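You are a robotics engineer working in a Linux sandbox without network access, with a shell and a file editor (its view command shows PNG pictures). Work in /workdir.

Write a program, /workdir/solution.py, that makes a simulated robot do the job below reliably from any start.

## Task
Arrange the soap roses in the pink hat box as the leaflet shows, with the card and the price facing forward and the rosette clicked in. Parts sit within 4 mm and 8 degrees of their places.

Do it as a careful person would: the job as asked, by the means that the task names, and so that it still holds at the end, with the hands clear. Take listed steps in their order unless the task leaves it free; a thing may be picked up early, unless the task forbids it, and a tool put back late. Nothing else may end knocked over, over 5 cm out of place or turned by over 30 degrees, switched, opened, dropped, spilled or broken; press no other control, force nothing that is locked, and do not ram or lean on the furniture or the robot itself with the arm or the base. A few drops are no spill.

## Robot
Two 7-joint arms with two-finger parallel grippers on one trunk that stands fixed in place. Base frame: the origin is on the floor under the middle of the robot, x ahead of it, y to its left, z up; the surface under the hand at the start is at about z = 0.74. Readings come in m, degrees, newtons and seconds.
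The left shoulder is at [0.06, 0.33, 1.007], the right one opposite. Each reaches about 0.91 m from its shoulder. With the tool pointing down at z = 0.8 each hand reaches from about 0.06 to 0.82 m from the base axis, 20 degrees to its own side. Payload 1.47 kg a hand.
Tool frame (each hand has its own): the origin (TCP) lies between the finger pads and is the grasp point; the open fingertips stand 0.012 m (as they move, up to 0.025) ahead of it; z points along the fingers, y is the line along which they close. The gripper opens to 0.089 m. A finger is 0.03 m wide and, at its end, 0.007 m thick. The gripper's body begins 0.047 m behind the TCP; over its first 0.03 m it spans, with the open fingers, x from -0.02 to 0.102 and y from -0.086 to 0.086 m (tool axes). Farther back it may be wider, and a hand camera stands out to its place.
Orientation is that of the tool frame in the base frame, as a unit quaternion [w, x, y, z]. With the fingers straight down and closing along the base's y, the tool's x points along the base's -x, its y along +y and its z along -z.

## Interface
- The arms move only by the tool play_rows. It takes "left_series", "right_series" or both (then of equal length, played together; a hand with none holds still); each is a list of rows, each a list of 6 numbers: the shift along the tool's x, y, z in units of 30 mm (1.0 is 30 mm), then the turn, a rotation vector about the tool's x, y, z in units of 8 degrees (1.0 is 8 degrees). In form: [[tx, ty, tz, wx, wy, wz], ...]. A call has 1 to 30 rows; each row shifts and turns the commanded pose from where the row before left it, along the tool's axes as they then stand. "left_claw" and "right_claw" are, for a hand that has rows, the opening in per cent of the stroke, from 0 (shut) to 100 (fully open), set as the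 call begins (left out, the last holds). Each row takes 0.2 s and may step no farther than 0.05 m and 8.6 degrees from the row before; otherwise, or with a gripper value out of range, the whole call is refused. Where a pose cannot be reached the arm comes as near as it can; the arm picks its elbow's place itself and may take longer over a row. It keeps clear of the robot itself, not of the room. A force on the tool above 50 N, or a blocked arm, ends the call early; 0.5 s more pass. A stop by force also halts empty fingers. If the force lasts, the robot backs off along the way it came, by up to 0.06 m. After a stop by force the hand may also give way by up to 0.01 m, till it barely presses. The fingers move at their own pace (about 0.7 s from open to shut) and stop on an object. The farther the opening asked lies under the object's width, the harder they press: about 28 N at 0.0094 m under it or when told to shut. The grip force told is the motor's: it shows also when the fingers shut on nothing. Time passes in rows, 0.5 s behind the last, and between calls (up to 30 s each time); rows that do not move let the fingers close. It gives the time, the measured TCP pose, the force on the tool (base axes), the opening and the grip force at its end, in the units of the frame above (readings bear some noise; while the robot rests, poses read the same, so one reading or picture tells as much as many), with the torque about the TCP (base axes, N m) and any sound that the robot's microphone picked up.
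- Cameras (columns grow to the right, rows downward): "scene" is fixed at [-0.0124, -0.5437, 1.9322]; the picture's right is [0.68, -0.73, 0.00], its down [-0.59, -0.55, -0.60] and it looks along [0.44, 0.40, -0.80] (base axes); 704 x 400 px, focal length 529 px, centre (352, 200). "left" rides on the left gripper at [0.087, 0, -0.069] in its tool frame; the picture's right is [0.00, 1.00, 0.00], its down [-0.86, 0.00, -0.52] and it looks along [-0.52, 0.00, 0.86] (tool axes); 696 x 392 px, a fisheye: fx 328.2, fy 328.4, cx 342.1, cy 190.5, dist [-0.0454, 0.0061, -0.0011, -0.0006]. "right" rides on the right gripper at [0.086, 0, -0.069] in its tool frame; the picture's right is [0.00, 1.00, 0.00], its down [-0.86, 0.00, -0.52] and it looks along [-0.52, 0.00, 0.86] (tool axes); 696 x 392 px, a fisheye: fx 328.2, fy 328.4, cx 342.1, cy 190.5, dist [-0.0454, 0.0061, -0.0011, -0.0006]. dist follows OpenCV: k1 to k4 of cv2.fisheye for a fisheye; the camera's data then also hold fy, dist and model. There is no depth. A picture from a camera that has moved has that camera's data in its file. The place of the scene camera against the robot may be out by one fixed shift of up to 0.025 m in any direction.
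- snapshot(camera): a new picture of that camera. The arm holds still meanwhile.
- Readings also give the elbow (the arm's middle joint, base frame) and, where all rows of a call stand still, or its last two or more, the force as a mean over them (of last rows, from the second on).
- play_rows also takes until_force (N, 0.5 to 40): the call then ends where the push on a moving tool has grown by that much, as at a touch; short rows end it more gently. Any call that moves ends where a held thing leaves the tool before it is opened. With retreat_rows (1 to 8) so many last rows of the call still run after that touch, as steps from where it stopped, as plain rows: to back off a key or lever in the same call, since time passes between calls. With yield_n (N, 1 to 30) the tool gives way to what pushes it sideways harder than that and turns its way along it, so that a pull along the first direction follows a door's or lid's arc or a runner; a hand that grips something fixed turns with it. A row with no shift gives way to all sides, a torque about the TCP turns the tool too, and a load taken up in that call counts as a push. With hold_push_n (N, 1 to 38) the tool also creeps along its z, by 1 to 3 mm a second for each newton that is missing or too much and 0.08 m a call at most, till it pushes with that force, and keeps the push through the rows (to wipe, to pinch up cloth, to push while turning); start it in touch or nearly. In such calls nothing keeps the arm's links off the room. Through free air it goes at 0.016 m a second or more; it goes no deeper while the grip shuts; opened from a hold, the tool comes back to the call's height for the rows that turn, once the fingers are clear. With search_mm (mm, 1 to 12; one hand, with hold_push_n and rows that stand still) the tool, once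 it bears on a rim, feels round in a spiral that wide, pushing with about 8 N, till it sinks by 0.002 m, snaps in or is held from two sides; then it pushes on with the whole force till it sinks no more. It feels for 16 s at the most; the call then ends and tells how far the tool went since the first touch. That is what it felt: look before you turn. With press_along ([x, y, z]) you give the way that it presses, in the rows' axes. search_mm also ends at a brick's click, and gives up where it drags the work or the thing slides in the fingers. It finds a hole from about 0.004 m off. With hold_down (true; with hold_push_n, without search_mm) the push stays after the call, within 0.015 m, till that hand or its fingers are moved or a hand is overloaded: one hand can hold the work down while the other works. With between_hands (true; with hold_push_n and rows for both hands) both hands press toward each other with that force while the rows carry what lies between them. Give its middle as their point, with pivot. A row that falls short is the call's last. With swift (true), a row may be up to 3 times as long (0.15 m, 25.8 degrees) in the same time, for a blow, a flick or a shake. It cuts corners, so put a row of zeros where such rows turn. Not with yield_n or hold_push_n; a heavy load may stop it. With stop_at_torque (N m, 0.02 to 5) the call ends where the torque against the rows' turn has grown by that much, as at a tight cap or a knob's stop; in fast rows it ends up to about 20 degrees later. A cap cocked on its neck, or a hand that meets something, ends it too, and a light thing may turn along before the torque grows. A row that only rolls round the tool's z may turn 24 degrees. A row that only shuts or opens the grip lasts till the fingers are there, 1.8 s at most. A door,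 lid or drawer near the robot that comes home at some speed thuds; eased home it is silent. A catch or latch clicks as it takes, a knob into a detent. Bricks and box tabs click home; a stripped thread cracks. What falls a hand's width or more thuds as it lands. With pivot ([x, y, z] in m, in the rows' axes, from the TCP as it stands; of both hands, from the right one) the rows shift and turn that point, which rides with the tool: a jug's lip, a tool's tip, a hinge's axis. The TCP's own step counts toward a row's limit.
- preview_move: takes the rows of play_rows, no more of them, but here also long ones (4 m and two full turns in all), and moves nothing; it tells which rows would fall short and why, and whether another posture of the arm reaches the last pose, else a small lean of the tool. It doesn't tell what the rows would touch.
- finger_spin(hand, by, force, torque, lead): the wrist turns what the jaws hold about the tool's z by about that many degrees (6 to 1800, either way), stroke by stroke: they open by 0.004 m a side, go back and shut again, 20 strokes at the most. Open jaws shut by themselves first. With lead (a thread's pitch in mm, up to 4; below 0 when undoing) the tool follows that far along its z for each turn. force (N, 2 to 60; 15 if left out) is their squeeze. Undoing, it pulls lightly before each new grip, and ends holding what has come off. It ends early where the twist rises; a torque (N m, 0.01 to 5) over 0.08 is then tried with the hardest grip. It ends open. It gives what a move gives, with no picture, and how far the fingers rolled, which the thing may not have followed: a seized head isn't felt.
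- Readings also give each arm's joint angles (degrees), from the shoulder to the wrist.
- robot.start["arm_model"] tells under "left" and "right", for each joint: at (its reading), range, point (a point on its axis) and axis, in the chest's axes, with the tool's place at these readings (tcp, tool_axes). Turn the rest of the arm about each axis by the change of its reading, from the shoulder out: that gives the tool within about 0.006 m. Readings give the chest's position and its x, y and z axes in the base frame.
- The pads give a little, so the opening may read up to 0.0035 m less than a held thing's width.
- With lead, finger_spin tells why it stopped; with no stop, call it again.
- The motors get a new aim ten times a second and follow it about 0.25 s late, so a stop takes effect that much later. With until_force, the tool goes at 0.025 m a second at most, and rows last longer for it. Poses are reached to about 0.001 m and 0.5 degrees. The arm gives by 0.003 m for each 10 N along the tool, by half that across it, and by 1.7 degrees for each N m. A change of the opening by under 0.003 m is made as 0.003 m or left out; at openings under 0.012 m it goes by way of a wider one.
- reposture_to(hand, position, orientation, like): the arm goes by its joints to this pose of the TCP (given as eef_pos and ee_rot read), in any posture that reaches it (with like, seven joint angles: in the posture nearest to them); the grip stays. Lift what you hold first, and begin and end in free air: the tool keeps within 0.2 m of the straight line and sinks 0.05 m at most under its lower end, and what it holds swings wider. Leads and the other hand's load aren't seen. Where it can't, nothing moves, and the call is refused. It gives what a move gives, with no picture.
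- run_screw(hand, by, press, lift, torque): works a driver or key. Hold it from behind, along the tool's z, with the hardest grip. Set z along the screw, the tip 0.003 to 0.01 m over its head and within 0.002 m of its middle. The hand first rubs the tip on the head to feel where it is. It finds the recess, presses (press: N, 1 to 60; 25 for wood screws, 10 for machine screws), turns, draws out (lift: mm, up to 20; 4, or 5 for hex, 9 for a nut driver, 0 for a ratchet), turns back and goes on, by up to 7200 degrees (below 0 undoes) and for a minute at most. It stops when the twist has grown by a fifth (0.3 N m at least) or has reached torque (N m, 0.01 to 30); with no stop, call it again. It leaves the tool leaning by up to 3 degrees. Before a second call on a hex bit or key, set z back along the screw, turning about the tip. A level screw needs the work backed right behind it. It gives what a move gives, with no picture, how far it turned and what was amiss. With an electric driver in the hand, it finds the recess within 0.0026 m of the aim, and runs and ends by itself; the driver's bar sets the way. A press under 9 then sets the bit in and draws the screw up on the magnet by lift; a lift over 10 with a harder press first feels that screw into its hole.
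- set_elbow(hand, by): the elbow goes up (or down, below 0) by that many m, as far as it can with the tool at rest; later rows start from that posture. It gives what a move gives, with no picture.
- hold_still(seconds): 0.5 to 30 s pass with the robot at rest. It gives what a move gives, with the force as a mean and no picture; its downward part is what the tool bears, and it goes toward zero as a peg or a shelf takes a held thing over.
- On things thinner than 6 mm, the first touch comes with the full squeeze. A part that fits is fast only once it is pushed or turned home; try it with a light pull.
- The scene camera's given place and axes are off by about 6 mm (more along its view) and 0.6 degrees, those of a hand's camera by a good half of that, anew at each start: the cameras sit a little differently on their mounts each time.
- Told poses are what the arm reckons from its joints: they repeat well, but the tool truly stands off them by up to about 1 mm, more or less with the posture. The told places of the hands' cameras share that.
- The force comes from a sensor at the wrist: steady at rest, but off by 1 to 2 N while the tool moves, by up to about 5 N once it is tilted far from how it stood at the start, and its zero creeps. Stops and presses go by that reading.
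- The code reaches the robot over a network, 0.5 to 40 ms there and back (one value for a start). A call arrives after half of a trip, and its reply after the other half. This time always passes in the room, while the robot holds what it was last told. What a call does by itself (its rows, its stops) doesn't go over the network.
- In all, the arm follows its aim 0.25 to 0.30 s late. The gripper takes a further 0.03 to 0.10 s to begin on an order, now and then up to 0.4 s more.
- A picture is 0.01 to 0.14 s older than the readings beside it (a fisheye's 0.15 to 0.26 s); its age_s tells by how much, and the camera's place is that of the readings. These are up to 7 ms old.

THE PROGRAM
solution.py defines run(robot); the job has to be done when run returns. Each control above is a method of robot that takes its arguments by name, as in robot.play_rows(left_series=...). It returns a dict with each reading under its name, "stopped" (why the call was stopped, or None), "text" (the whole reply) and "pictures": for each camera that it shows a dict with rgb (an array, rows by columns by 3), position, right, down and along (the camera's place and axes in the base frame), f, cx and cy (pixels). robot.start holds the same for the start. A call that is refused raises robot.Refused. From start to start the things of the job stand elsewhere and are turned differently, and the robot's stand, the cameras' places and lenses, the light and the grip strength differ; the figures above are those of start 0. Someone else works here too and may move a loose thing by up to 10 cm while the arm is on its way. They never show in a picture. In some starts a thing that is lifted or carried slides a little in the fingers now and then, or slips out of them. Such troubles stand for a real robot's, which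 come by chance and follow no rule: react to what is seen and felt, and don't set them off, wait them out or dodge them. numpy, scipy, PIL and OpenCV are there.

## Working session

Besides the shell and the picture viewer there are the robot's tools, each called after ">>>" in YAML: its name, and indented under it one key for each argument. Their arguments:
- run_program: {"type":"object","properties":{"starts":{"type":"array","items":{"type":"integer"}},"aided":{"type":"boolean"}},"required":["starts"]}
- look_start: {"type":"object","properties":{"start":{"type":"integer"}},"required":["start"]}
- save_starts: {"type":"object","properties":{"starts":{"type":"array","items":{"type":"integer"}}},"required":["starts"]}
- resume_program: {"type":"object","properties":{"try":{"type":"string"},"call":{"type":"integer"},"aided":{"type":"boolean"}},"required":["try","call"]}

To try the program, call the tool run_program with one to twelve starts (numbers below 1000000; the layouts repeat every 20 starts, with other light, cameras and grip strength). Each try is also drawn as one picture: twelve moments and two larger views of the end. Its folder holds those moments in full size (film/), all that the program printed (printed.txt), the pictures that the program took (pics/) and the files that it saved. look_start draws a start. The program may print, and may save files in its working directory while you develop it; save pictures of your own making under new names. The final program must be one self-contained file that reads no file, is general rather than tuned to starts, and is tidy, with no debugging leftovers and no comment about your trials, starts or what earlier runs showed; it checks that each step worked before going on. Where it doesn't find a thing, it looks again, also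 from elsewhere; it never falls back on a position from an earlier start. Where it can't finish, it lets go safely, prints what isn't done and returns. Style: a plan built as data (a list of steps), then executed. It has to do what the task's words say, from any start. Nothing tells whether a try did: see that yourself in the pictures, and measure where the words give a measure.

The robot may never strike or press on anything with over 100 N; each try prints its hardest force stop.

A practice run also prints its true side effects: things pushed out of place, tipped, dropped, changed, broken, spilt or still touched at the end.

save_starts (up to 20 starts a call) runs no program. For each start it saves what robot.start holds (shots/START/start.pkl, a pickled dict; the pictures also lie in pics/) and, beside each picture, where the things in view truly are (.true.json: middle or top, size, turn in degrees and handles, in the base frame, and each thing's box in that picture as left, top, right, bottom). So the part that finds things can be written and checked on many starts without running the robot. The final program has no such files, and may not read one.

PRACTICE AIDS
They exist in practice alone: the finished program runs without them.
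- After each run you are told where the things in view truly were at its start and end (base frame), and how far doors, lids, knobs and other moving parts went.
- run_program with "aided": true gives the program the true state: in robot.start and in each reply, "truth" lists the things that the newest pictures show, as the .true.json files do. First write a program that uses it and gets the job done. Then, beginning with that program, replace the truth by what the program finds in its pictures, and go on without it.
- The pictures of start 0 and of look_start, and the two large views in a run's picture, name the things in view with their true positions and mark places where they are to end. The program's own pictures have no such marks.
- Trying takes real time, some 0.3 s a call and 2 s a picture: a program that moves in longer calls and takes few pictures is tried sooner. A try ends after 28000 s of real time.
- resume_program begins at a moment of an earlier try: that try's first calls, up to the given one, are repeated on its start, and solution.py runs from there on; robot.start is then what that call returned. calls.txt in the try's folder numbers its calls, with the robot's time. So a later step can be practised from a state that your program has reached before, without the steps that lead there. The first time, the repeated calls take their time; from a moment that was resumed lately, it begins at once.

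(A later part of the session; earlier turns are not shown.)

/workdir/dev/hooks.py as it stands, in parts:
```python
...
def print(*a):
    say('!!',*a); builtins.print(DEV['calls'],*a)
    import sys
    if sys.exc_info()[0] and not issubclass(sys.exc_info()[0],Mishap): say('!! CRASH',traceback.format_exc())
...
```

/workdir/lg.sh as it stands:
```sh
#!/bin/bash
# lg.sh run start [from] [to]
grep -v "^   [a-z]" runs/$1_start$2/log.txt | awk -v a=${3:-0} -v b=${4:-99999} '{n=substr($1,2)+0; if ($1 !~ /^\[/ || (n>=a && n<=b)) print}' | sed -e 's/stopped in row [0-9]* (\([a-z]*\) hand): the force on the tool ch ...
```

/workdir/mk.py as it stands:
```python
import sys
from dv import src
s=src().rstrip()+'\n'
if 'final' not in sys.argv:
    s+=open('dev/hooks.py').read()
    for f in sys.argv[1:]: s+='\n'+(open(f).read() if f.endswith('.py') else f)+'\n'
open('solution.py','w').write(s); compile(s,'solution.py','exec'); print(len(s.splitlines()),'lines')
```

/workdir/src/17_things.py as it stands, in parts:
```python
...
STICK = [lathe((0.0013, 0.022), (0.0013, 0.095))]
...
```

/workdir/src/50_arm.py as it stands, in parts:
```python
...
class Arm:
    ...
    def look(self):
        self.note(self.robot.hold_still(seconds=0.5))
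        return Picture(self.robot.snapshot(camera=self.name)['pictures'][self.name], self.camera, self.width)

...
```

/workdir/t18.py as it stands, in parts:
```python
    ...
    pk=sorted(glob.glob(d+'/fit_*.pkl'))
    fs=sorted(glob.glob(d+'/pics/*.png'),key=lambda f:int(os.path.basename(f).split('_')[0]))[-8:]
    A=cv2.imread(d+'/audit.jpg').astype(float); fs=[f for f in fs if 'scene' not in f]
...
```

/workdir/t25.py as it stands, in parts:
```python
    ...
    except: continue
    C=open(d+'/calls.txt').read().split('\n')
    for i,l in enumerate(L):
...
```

```bash
cd /workdir; for s in 104 105 109; do echo == $s; ./lg.sh 037 $s 130 2000 | grep -E "DROP|DRAG|dragged|!!|PLAN|fit " | cut -c1-170; grep -E "^   (price|card)" runs/037_start$s/log.txt | uniq; done
```

```text
== 104
[135 156s 141r] fit fit_0135_1.jpg white at [ 0.5608 -0.2798 0.805 ] moved [-0.8 2.7 0. ] [ 0.5 -2.5 1. ] match [[0.96, 0.83, 0.84]] true-est pink soap rose [ 71.2 133.8 
[140 163s 145r] DROP price [ 0.5539 -0.2258 0.88 ]
[142 165s 146r] !! price in its pocket: the price slipped out of the fingers
[220 284s 297r] DRAG price [ 0.4954 -0.2235 0.7476] az -1 tilt 2 level 0.748 swing 11 via [[0.51, -0.22], [0.45, -0.22], [0.41, -0.3], [0.37, -0.34], [0.33, -0.38], [0.29
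[227 304s 310r] dragged to [ 0.4158 -0.2598 0.7476] az 10 f [-0.3 -0.2 0.2]
[234 310s 317r] DRAG price [ 0.4501 -0.2193 0.7456] az 6 tilt 10 level 0.748 swing 4 via [[0.47, -0.22], [0.42, -0.28], [0.38, -0.33], [0.34, -0.37], [0.3, -0.41], [0.26,
[240 329s 329r] dragged to [ 0.3741 -0.323 0.7456] az 10 f [-0.5 0.1 0. ]
[247 336s 335r] !! price in its pocket: the price is not where it was expected
[331 464s 468r] DRAG price [ 0.4504 -0.221 0.7487] az 3 tilt 2 level 0.748 swing 7 via [[0.47, -0.22], [0.42, -0.28], [0.38, -0.33], [0.34, -0.37], [0.3, -0.41], [0.26, -
[338 484s 481r] dragged to [ 0.3732 -0.3238 0.7487] az 10 f [-0.6 0. -0.2]
[345 491s 488r] !! price in its pocket: the price is not where it was expected
[421 581s 606r] PLAN card [0. 0.] (([ 0.625 , -0.2825, 0.845 ]), 'up', 'right', 'faces', 0.016, (1.1))
[435 628s 633r] fit fit_0435_2.jpg white at [ 0.6258 -0.2851 0.8443] moved [-0.8 -2.6 0.7] [-1.6 -1. 0.8] match [[0.83, 0.8, 0.82]] true-est pink soap rose [ 6.2 139.1 -7
[440 635s 639r] DROP card [ 0.6135 -0.2432 0.9166]
[442 637s 640r] !! card in the tube: the card slipped out of the fingers
[525 765s 802r] DRAG card [ 0.55 -0.3495 0.7444] az 114 tilt 4 level 0.740 swing -70 via [[0.55, -0.34], [0.48, -0.39], [0.4, -0.43], [0.32, -0.47], [0.25, -0.47]] true-e
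[532 789s 818r] dragged to [ 0.4349 -0.4162 0.7444] az 44 f [-0.1 0.1 0.2]
[538 795s 828r] !! card in the tube: the card is not where it was expected
[620 922s 993r] DRAG card [ 0.5438 -0.3538 0.7441] az 111 tilt 3 level 0.740 swing -70 via [[0.54, -0.34], [0.47, -0.39], [0.39, -0.43], [0.31, -0.47]] true-est pink soap
[627 948s 1014r] dragged to [ 0.4226 -0.4168 0.7441] az 41 f [0.4 0.3 0.2]
[634 954s 1025r] !! card in the tube: the card is not where it was expected
[718 1087s 1194r] !! not done: price in its pocket
[718 1087s 1194r] !! not done: card in the tube
[718 1087s 1194r] !! end: sim 1087 s, real 1194 s, of it robot 825 s, 340 MB
   price [ 0.56  -0.283  0.805] 0.56 ^ 
   card [ 0.625 -0.283  0.845] 0.48 ^
   card [ 0.625 -0.283  0.845] 0.51 ^
   price [ 0.496 -0.225  0.748] 0.60  
   card [ 0.625 -0.283  0.845] 0.50 ^
   card [ 0.625 -0.283  0.845] 0.49 ^ 
   price [ 0.453 -0.222  0.749] 0.27 
   card [ 0.625 -0.283  0.845] 0.51 ^
   price [ 0.452 -0.223  0.745] 0.60  
   card [ 0.625 -0.283  0.845] 0.51 ^
   price [ 0.451 -0.22   0.746] 0.60  
   card [ 0.551 -0.351  0.743] 0.60 
   card [ 0.544 -0.355  0.745] 0.51  
   price [ 0.452 -0.223  0.744] 0.41 
   price [ 0.452 -0.223  0.745] 0.60  
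   card [ 0.538 -0.359  0.745] 0.55 
== 105
[133 154s 139r] fit fit_0133_1.jpg white at [ 0.5609 -0.3298 0.8047] moved [-0.9 0.2 0.3] [ 0. -2.8 0.1] match [[0.95, 0.82, 0.88]] true-est greeting card pick [66.1 -2.2
[138 161s 144r] DROP price [ 0.5528 -0.2756 0.8801]
[140 163s 145r] !! price in its pocket: the price slipped out of the fingers
[217 281s 293r] DRAG price [ 0.4941 -0.2749 0.7485] az -0 tilt 2 level 0.748 swing 10 via [[0.51, -0.27], [0.53, -0.2], [0.49, -0.15], [0.41, -0.15], [0.37, -0.22], [0.33
[223 298s 306r] dragged to [ 0.4849 -0.1634 0.7485] az 10 f [-0.2 -0.3 -0.1]
[229 303s 312r] DRAG price [ 0.4839 -0.1726 0.7499] az 9 tilt 1 level 0.748 swing 1 via [[0.5, -0.17], [0.43, -0.14], [0.38, -0.2], [0.34, -0.28], [0.3, -0.36], [0.26, -0
[235 321s 325r] dragged to [ 0.3803 -0.1706 0.7499] az 10 f [-0.1 -0.3 0.1]
[241 325s 330r] DRAG price [ 0.4178 -0.1803 0.7434] az 13 tilt 8 level 0.740 swing -3 via [[0.43, -0.18], [0.37, -0.22], [0.33, -0.3], [0.29, -0.38], [0.25, -0.46]] true-
[250 349s 346r] dragged to [ 0.3371 -0.2574 0.7434] az 10 f [ 0.3 -0.3 -0.1]
[256 354s 351r] DRAG price [ 0.3704 -0.2562 0.7419] az 11 tilt 3 level 0.740 swing -1 via [[0.39, -0.25], [0.35, -0.33], [0.31, -0.4], [0.27, -0.44]] true-est cream soap 
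[261 372s 362r] dragged to [ 0.3141 -0.3731 0.7419] az 10 f [-0.1 -0.4 0. ]
[267 377s 369r] DRAG price [ 0.3253 -0.3598 0.7421] az 9 tilt 2 level 0.740 swing 1 via [[0.34, -0.36], [0.3, -0.41], [0.26, -0.45]] true-est hat box price card [21.7 2.8
[272 394s 380r] dragged to [ 0.24 -0.457 0.7421] az 10 f [-0.3 -0.4 -0.1]
[278 401s 387r] DRAG price [ 0.2515 -0.4419 0.7415] az 4 tilt 2 level 0.740 swing 6 via [[0.27, -0.44]] true-est hat box price card [21.5 0.9 -0.5]
[283 418s 398r] dragged to [ 0.1852 -0.4978 0.7415] az 10 f [ 0.1 -0.6 0.4]
[289 423s 403r] DRAG price [ 0.1949 -0.4911 0.7417] az 6 tilt 2 level 0.740 swing 4 via [[0.21, -0.49]] true-est hat box price card [22.1 2.1 -0.7]
[296 443s 416r] dragged to [ 0.1852 -0.4978 0.7417] az 10 f [0.2 0.1 0.3]
[303 450s 423r] PLAN price [0.1 0.0467] (([ 0.1867, -0.4958, 0.7406]), 'lying', 'right', 'plate', 0.016, (16.1))
[316 467s 435r] fit fit_0316_2.jpg white at [ 0.189 -0.4959 0.7416] moved [0.9 0.4 2.3] [ 0.5 -1.1 -2.9] match [[0.95, 0.95, 0.51]] true-est red soap rose [383. 83.9 17.4
[316 467s 435r] !! price in its pocket: the right hand has no room to grip the price
[401 601s 578r] PLAN price [0.1 0.0467] (([ 0.1873, -0.4959, 0.7414]), 'lying', 'right', 'plate', 0.016, (19.5))
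[412 612s 586r] fit fit_0412_3.jpg white at [ 0.1893 -0.4958 0.7415] moved [0. 0.1 2. ] [ 0.3 -0.1 -2.1] match [[0.96, 0.96, 0.67]] true-est cream soap rose [162.7 385.8 
[412 612s 586r] !! price in its pocket: the right hand has no room to grip the price
[488 700s 685r] PLAN card [0. 0.] (([ 0.625, -0.335, 0.845]), 'up', 'right', 'faces', 0.016, (0.6))
[502 746s 712r] fit fit_0502_4.jpg white at [ 0.6258 -0.3332 0.844 ] moved [-0.8 1.8 1. ] [-2.1 -1.4 -0. ] match [[0.84, 0.79, 0.9]] true-est pink soap rose [141.2 56.2 -
[507 752s 717r] DROP card [ 0.6116 -0.2912 0.9159]
[509 754s 718r] !! card in the tube: the card slipped out of the fingers
[592 882s 869r] DRAG card [ 0.5409 -0.3853 0.7473] az 92 tilt 13 level 0.740 swing -70 via [[0.54, -0.37], [0.48, -0.43], [0.4, -0.46], [0.32, -0.46], [0.25, -0.47]] true
[599 906s 886r] dragged to [ 0.4304 -0.4539 0.7473] az 22 f [-0.2 -0.4 0.1]
[605 910s 895r] !! card in the tube: the card is not where it was expected
[687 1042s 1062r] DRAG card [ 0.54 -0.3866 0.7474] az 90 tilt 12 level 0.740 swing -70 via [[0.54, -0.38], [0.46, -0.42], [0.38, -0.46], [0.3, -0.46]] true-est pink soap 
[694 1064s 1081r] dragged to [ 0.4155 -0.4409 0.7474] az 20 f [-0.3 -0.2 -0.4]
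[701 1070s 1089r] !! card in the tube: the card is not where it was expected
[788 1212s 1251r] !! not done: price in its pocket
[788 1212s 1251r] !! not done: card in the tube
[788 1212s 1251r] !! end: sim 1212 s, real 1251 s, of it robot 922 s, 337 MB
   price [ 0.56  -0.33   0.805] 0.69 ^ 
   card [ 0.625 -0.338  0.845] 0.63 ^
   card [ 0.625 -0.335  0.845] 0.67 ^
   card [ 0.625 -0.335  0.845] 0.65 ^ 
   price [ 0.495 -0.275  0.752] 0.48 
   card [ 0.625 -0.335  0.845] 0.63 ^
   card [ 0.625 -0.335  0.845] 0.62 ^ 
   price [ 0.186 -0.495  0.744] 0.48 
   card [ 0.625 -0.335  0.845] 0.66 ^
   card [ 0.625 -0.335  0.845] 0.66 ^ 
   price [ 0.185 -0.498  0.742] 0.38 
   card [ 0.54  -0.385  0.747] 0.50  
   price [ 0.187 -0.495  0.744] 0.38 
   card [ 0.539 -0.386  0.747] 0.47  
   price [0.645 0.329 0.759] 0.39 
   card [ 0.536 -0.388  0.747] 0.39  
   price [ 0.186 -0.498  0.742] 0.38 
== 109
[139 175s 151r] fit fit_0139_1.jpg white at [ 0.5498 -0.321 0.8047] moved [ 0.2 -1. 0.3] [ 0.3 -2.8 2.9] match [[0.94, 0.76, 0.82]] true-est pink soap rose [ -27.8 -107. 
[144 183s 157r] DROP price [ 0.5459 -0.2657 0.8796]
[146 185s 158r] !! price in its pocket: the price slipped out of the fingers
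[224 308s 299r] DRAG price [ 0.4874 -0.2626 0.7483] az -3 tilt 1 level 0.748 swing 13 via [[0.5, -0.26], [0.44, -0.26], [0.36, -0.3], [0.32, -0.37], [0.28, -0.43], [0.25,
[231 328s 312r] dragged to [ 0.3871 -0.2814 0.7483] az 10 f [-0.8 -0.3 0.3]
[237 333s 318r] DRAG price [ 0.4453 -0.2572 0.7448] az 5 tilt 2 level 0.748 swing 5 via [[0.46, -0.26], [0.38, -0.29], [0.33, -0.35], [0.29, -0.42], [0.25, -0.46]] true-e
[243 351s 329r] dragged to [ 0.3321 -0.317 0.7448] az 10 f [-0.4 -0.2 0. ]
[250 358s 335r] DRAG price [ 0.4406 -0.2582 0.7416] az 4 tilt 13 level 0.748 swing 6 via [[0.46, -0.26], [0.38, -0.29], [0.33, -0.35], [0.29, -0.42], [0.25, -0.46]] true-
[256 376s 345r] dragged to [ 0.3302 -0.3216 0.7416] az 10 f [-0.5 -0.1 0.1]
[263 383s 351r] DRAG price [ 0.4371 -0.262 0.7453] az 3 tilt 11 level 0.740 swing 7 via [[0.45, -0.26], [0.37, -0.3], [0.32, -0.37], [0.28, -0.43], [0.25, -0.47]] true-es
[271 406s 365r] dragged to [ 0.3273 -0.3271 0.7453] az 10 f [-0.7 -0.1 0.2]
[280 415s 372r] DRAG price [ 0.3911 -0.4168 0.7543] az 109 tilt 26 level 0.740 swing -70 via [[0.39, -0.4], [0.31, -0.45], [0.25, -0.47]] true-est pink soap rose [130.9 -
[286 436s 384r] dragged to [ 0.3624 -0.4387 0.7543] az 92 f [0. 0.1 0. ]
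[292 441s 391r] DRAG price [ 0.3591 -0.5014 0.7783] az -126 tilt 35 level 0.740 swing 70 via [[0.35, -0.51], [0.3, -0.47]] true-est pink soap rose [162.9 73.4 -19.3]
[297 461s 402r] dragged to [ 0.2474 -0.4574 0.7783] az -56 f [-1.1 -0.2 -0.1]
[312 484s 418r] !! price in its pocket: the price is not where it was expected
[395 617s 555r] DRAG price [ 0.4358 -0.2604 0.7436] az 2 tilt 13 level 0.740 swing 8 via [[0.45, -0.26], [0.37, -0.3], [0.32, -0.37], [0.28, -0.43], [0.25, -0.47]] true-e
[404 641s 570r] dragged to [ 0.3271 -0.3278 0.7436] az 10 f [-0.8 -0.3 0.2]
[413 650s 579r] DRAG price [ 0.391 -0.417 0.7536] az 109 tilt 25 level 0.740 swing -70 via [[0.39, -0.4], [0.31, -0.45], [0.25, -0.47]] true-est pink soap rose [131. -11.
[419 671s 591r] dragged to [ 0.3622 -0.4387 0.7536] az 92 f [-0.5 -0.1 0.1]
[425 676s 597r] DRAG price [ 0.3567 -0.5027 0.7742] az -132 tilt 31 level 0.740 swing 70 via [[0.35, -0.51], [0.29, -0.47]] true-est pink soap rose [165.3 74.7 -15.2]
[430 696s 608r] dragged to [ 0.2418 -0.455 0.7742] az -62 f [-0.7 -0.4 0.4]
[444 718s 623r] !! price in its pocket: the price is not where it was expected
[521 816s 756r] PLAN card [0. 0.] (([ 0.615 , -0.3275, 0.845 ]), 'up', 'right', 'faces', 0.016, (0.7))
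[535 864s 786r] fit fit_0535_2.jpg white at [ 0.6147 -0.3275 0.8441] moved [ 0.3 -0. 0.9] [-2.2 -1. 2.3] match [[0.85, 0.8, 0.85]] true-est pink soap rose [ -92.7 -100.5 
[540 871s 792r] DROP card [ 0.6047 -0.2853 0.9157]
[542 873s 793r] !! card in the tube: the card slipped out of the fingers
[624 1004s 961r] DRAG card [ 0.4599 -0.2585 0.7509] az 95 tilt 16 level 0.748 swing -70 via [[0.46, -0.25], [0.38, -0.29], [0.33, -0.35], [0.29, -0.42], [0.25, -0.46]] tr
[632 1028s 982r] dragged to [ 0.3386 -0.318 0.7509] az 25 f [-0.2 0.1 -0.1]
[639 1036s 992r] DRAG card [ 0.4151 -0.282 0.7509] az -94 tilt 4 level 0.740 swing 70 via [[0.41, -0.29], [0.34, -0.33], [0.3, -0.41], [0.26, -0.45]] true-est pink soap r
[645 1055s 1010r] dragged to [ 0.3481 -0.2987 0.7509] az -59 f [ 0.1 -0.1 -0.4]
[652 1064s 1023r] DRAG card [ 0.3573 -0.2888 0.7423] az -60 tilt 12 level 0.740 swing 70 via [[0.36, -0.3], [0.32, -0.37], [0.28, -0.43], [0.25, -0.47]] true-est red soap
[657 1085s 1042r] dragged to [ 0.3351 -0.3162 0.7423] az -42 f [ 0. 0. -0.3]
[664 1092s 1057r] DRAG card [ 0.3342 -0.3156 0.743 ] az -53 tilt 4 level 0.740 swing 63 via [[0.34, -0.32], [0.3, -0.4], [0.26, -0.45]] true-est pink soap rose [ 161.8 -1
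[669 1117s 1078r] dragged to [ 0.3152 -0.3454 0.743 ] az -37 f [-0.2 0.1 -0.1]
[679 1130s 1094r] !! card in the tube: the card is not where it was expected
[767 1272s 1268r] DRAG card [ 0.3216 -0.335 0.7438] az 143 tilt 14 level 0.740 swing -70 via [[0.31, -0.33], [0.28, -0.41], [0.25, -0.47]] true-est pink soap rose [ 174.4
[773 1297s 1288r] dragged to [ 0.3116 -0.3685 0.7438] az 126 f [-0.6 -0.6 -0.7]
[779 1303s 1300r] DRAG card [ 0.317 -0.3671 0.7465] az -58 tilt 15 level 0.740 swing 68 via [[0.32, -0.38], [0.29, -0.42], [0.25, -0.46]] true-est pink soap rose [179. -7
[784 1326s 1320r] dragged to [ 0.2381 -0.4694 0.7465] az 10 f [-0.4 0.1 0.3]
[800 1351s 1345r] DRAG card [ 0.2363 -0.4596 0.7448] az -178 tilt 8 level 0.740 swing -70 via [[0.23, -0.46], [0.27, -0.38]] true-est pink soap rose [259.7 21.6 8.2]
[809 1380s 1369r] dragged to [ 0.2672 -0.41 0.7448] az 147 f [-0.9 -0.1 -0.8]
[816 1388s 1381r] DRAG card [ 0.2619 -0.4157 0.7452] az 149 tilt 8 level 0.740 swing -70 via [[0.25, -0.41]] true-est pink soap rose [234.1 -22.3 7.8]
[826 1419s 1408r] dragged to [ 0.2465 -0.4783 0.7452] az 79 f [-0.3 -0.6 -0.5]
[832 1426s 1418r] DRAG card [ 0.2556 -0.4659 0.7431] az 106 tilt 6 level 0.740 swing -70 via [[0.25, -0.46], [0.29, -0.38]] true-est pink soap rose [240.4 27.9 9.9]
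[837 1447s 1437r] dragged to [ 0.2661 -0.4382 0.7431] az 88 f [-0.5 -0.3 -0.6]
[843 1452s 1446r] DRAG card [ 0.268 -0.4377 0.7418] az 95 tilt 16 level 0.740 swing -70 via [[0.27, -0.43]] true-est pink soap rose [228. -0.3 11.2]
[848 1472s 1464r] dragged to [ 0.2549 -0.4582 0.7418] az 60 f [-0.3 -0.4 -1. ]
[854 1478s 1473r] DRAG card [ 0.2605 -0.4564 0.746 ] az -109 tilt 14 level 0.740 swing 70 via [[0.26, -0.47], [0.29, -0.39]] true-est pink soap rose [235.5 18.4 7. ]
[859 1498s 1492r] dragged to [ 0.2866 -0.4004 0.746 ] az -74 f [-0.8 -0.2 -0.5]
[866 1505s 1507r] DRAG card [ 0.2812 -0.4056 0.7424] az 116 tilt 18 level 0.740 swing -70 via [[0.28, -0.4], [0.25, -0.47]] true-est pink soap rose [214.8 -32.4 10.6]
[872 1532s 1529r] dragged to [ 0.2411 -0.4753 0.7424] az 46 f [-0.3 -0.6 -1. ]
[878 1537s 1537r] DRAG card [ 0.2511 -0.4711 0.7429] az -116 tilt 15 level 0.740 swing 70 via [[0.25, -0.48], [0.29, -0.4], [0.29, -0.34]] true-est pink soap rose [244.9 
[883 1555s 1554r] dragged to [ 0.2762 -0.4134 0.7429] az -81 f [-0.5 -0.5 -0.8]
[889 1561s 1565r] DRAG card [ 0.2756 -0.419 0.7457] az -100 tilt 22 level 0.740 swing 70 via [[0.27, -0.43], [0.25, -0.47]] true-est pink soap rose [220.4 -19. 7.3]
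[894 1583s 1583r] dragged to [ 0.2397 -0.4624 0.7457] az -30 f [-0.2 -0.3 -0.1]
[909 1606s 1605r] DRAG card [ 0.2441 -0.4564 0.7464] az 134 tilt 7 level 0.740 swing -70 via [[0.24, -0.45], [0.28, -0.37]] true-est pink soap rose [251.9 18.4 6.6]
[918 1635s 1629r] dragged to [ 0.2691 -0.4062 0.7464] az 99 f [-0.1 -0.8 -0.9]
[925 1643s 1639r] DRAG card [ 0.267 -0.4091 0.745 ] az 109 tilt 2 level 0.740 swing -70 via [[0.26, -0.4], [0.25, -0.47]] true-est pink soap rose [229. -28.9 8. ]
[935 1673s 1663r] dragged to [ 0.2401 -0.4744 0.745 ] az 39 f [-0.2 -0.6 -1. ]
[935 1673s 1663r] !! card in the tube: the card does not come to the edge
[1022 1813s 1827r] !! not done: price in its pocket
[1022 1813s 1827r] !! not done: card in the tube
[1022 1813s 1827r] !! end: sim 1813 s, real 1827 s, of it robot 1396 s, 326 MB
   price [ 0.55  -0.32   0.805] 0.63 ^ 
   card [ 0.615 -0.328  0.845] 0.61 ^
   card [ 0.615 -0.328  0.845] 0.69 ^
   card [ 0.615 -0.328  0.845] 0.69 ^ 
   price [ 0.492 -0.26   0.765] 0.54 
   card [ 0.615 -0.328  0.845] 0.65 ^
   card [ 0.615 -0.328  0.845] 0.63 ^ 
   price [ 0.442 -0.259  0.746] 0.45 
   card [ 0.615 -0.328  0.845] 0.69 ^
   card [ 0.615 -0.328  0.845] 0.68 ^ 
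   price [ 0.435 -0.262  0.742] 0.43 
   card [ 0.455 -0.26   0.748] 0.56 
   card [ 0.324 -0.335  0.742] 0.48 
   price [ 0.233 -0.458  0.739] 0.60  
   card [ 0.573 -0.41   0.742] 0.43 
```

```bash
cd /workdir; cat > pv.py <<'E'
import sys,glob,os,cv2,numpy as np,re
# pv.py run start call... : the pictures taken just before these calls
run,start=sys.argv[1:3]; d=f'runs/{run}_start{start}'
F=sorted([f for f in glob.glob(d+'/pics/*.png') if 'scene' not in f and not os.path.basename(f).startswith('000')],key=lambda f:int(os.path.basename(f).split('_')[0]))
C=[int(l.split()[0].strip('.:')) for l in open(d+'/calls.txt') if 'snapshot' in l]
out=[]
for a in sys.argv[3:]:
    n=int(a); k=max(i for i,c in enumerate(C) if c<=n)
    for j in (k-1,k):
        im=cv2.imread(F[j])[:330,110:590].copy(); cv2.putText(im,f'{C[j]} {os.path.basename(F[j])}',(5,20),0,.6,(0,255,0),2); out.append(cv2.resize(im,None,fx=.83,fy=.83))
while len(out)%4: out.append(out[-1]*0)
cv2.imwrite('v/a.png',np.vstack([np.hstack(out[k:k+4]) for k in range(0,len(out),4)])); print(len(F),len(C))
E
head -12 runs/037_start104/calls.txt | cut -c1-150; python pv.py 037 104 220 234 247 331 525 538
```

```text
1 1.5 s play_rows
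2 3.2 s reposture_to
3 4.7 s reposture_to
4 6.2 s reposture_to
5 7.8 s reposture_to
6 9.4 s reposture_to
7 10.8 s reposture_to
8 11.9 s hold_still
9 11.9 s snapshot
10 13.2 s reposture_to
11 14.3 s hold_still
12 14.3 s snapshot
174 174
```

View /workdir/v/a.png

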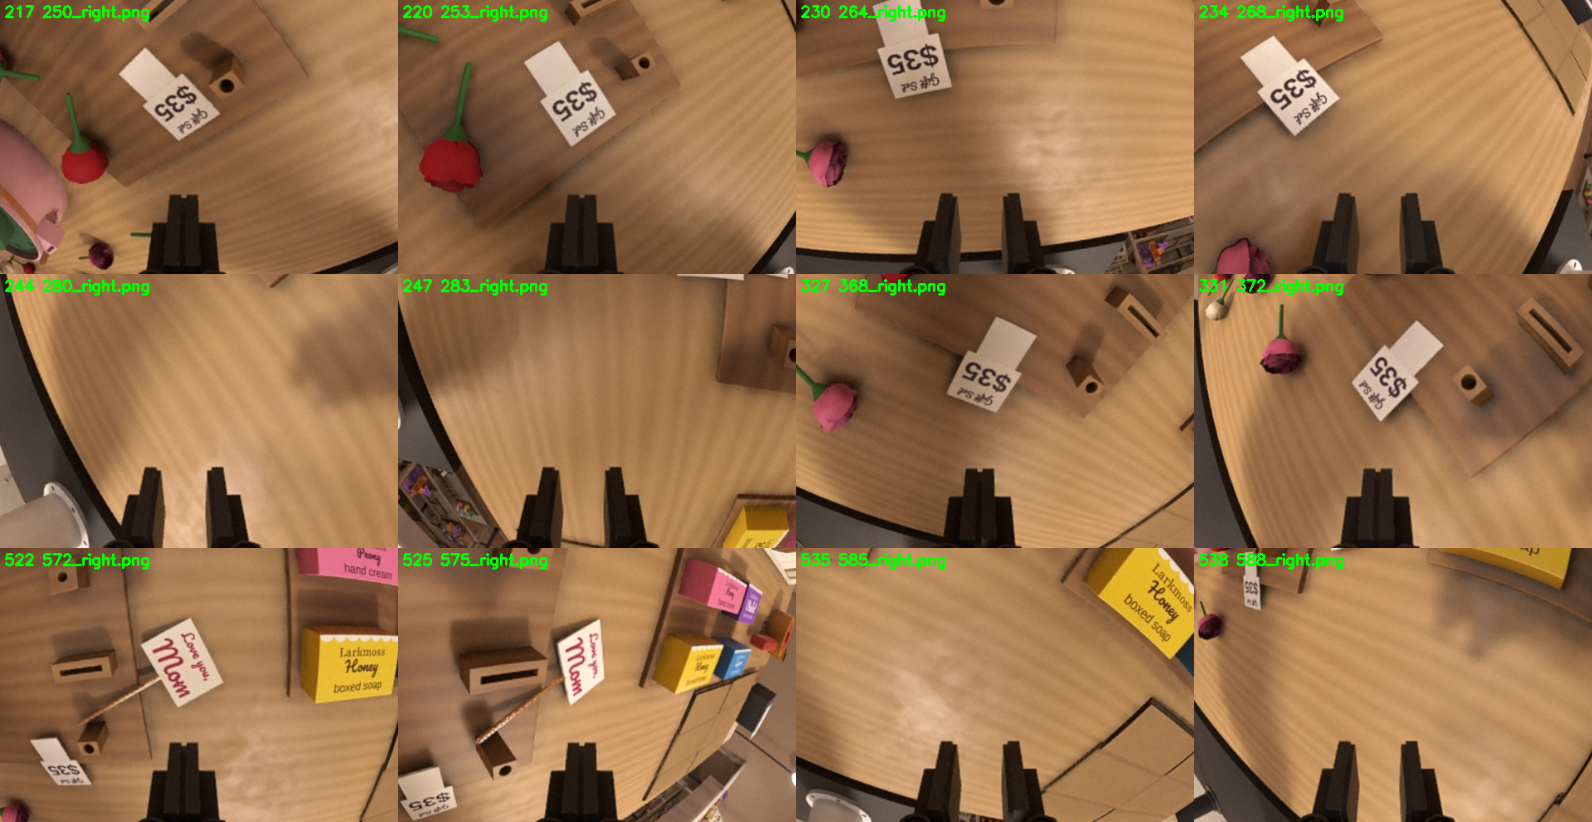

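```bash
cd /workdir
python mk.py "DEV['keep']=1" "TRIES=4"
```

```text
2345 lines
```

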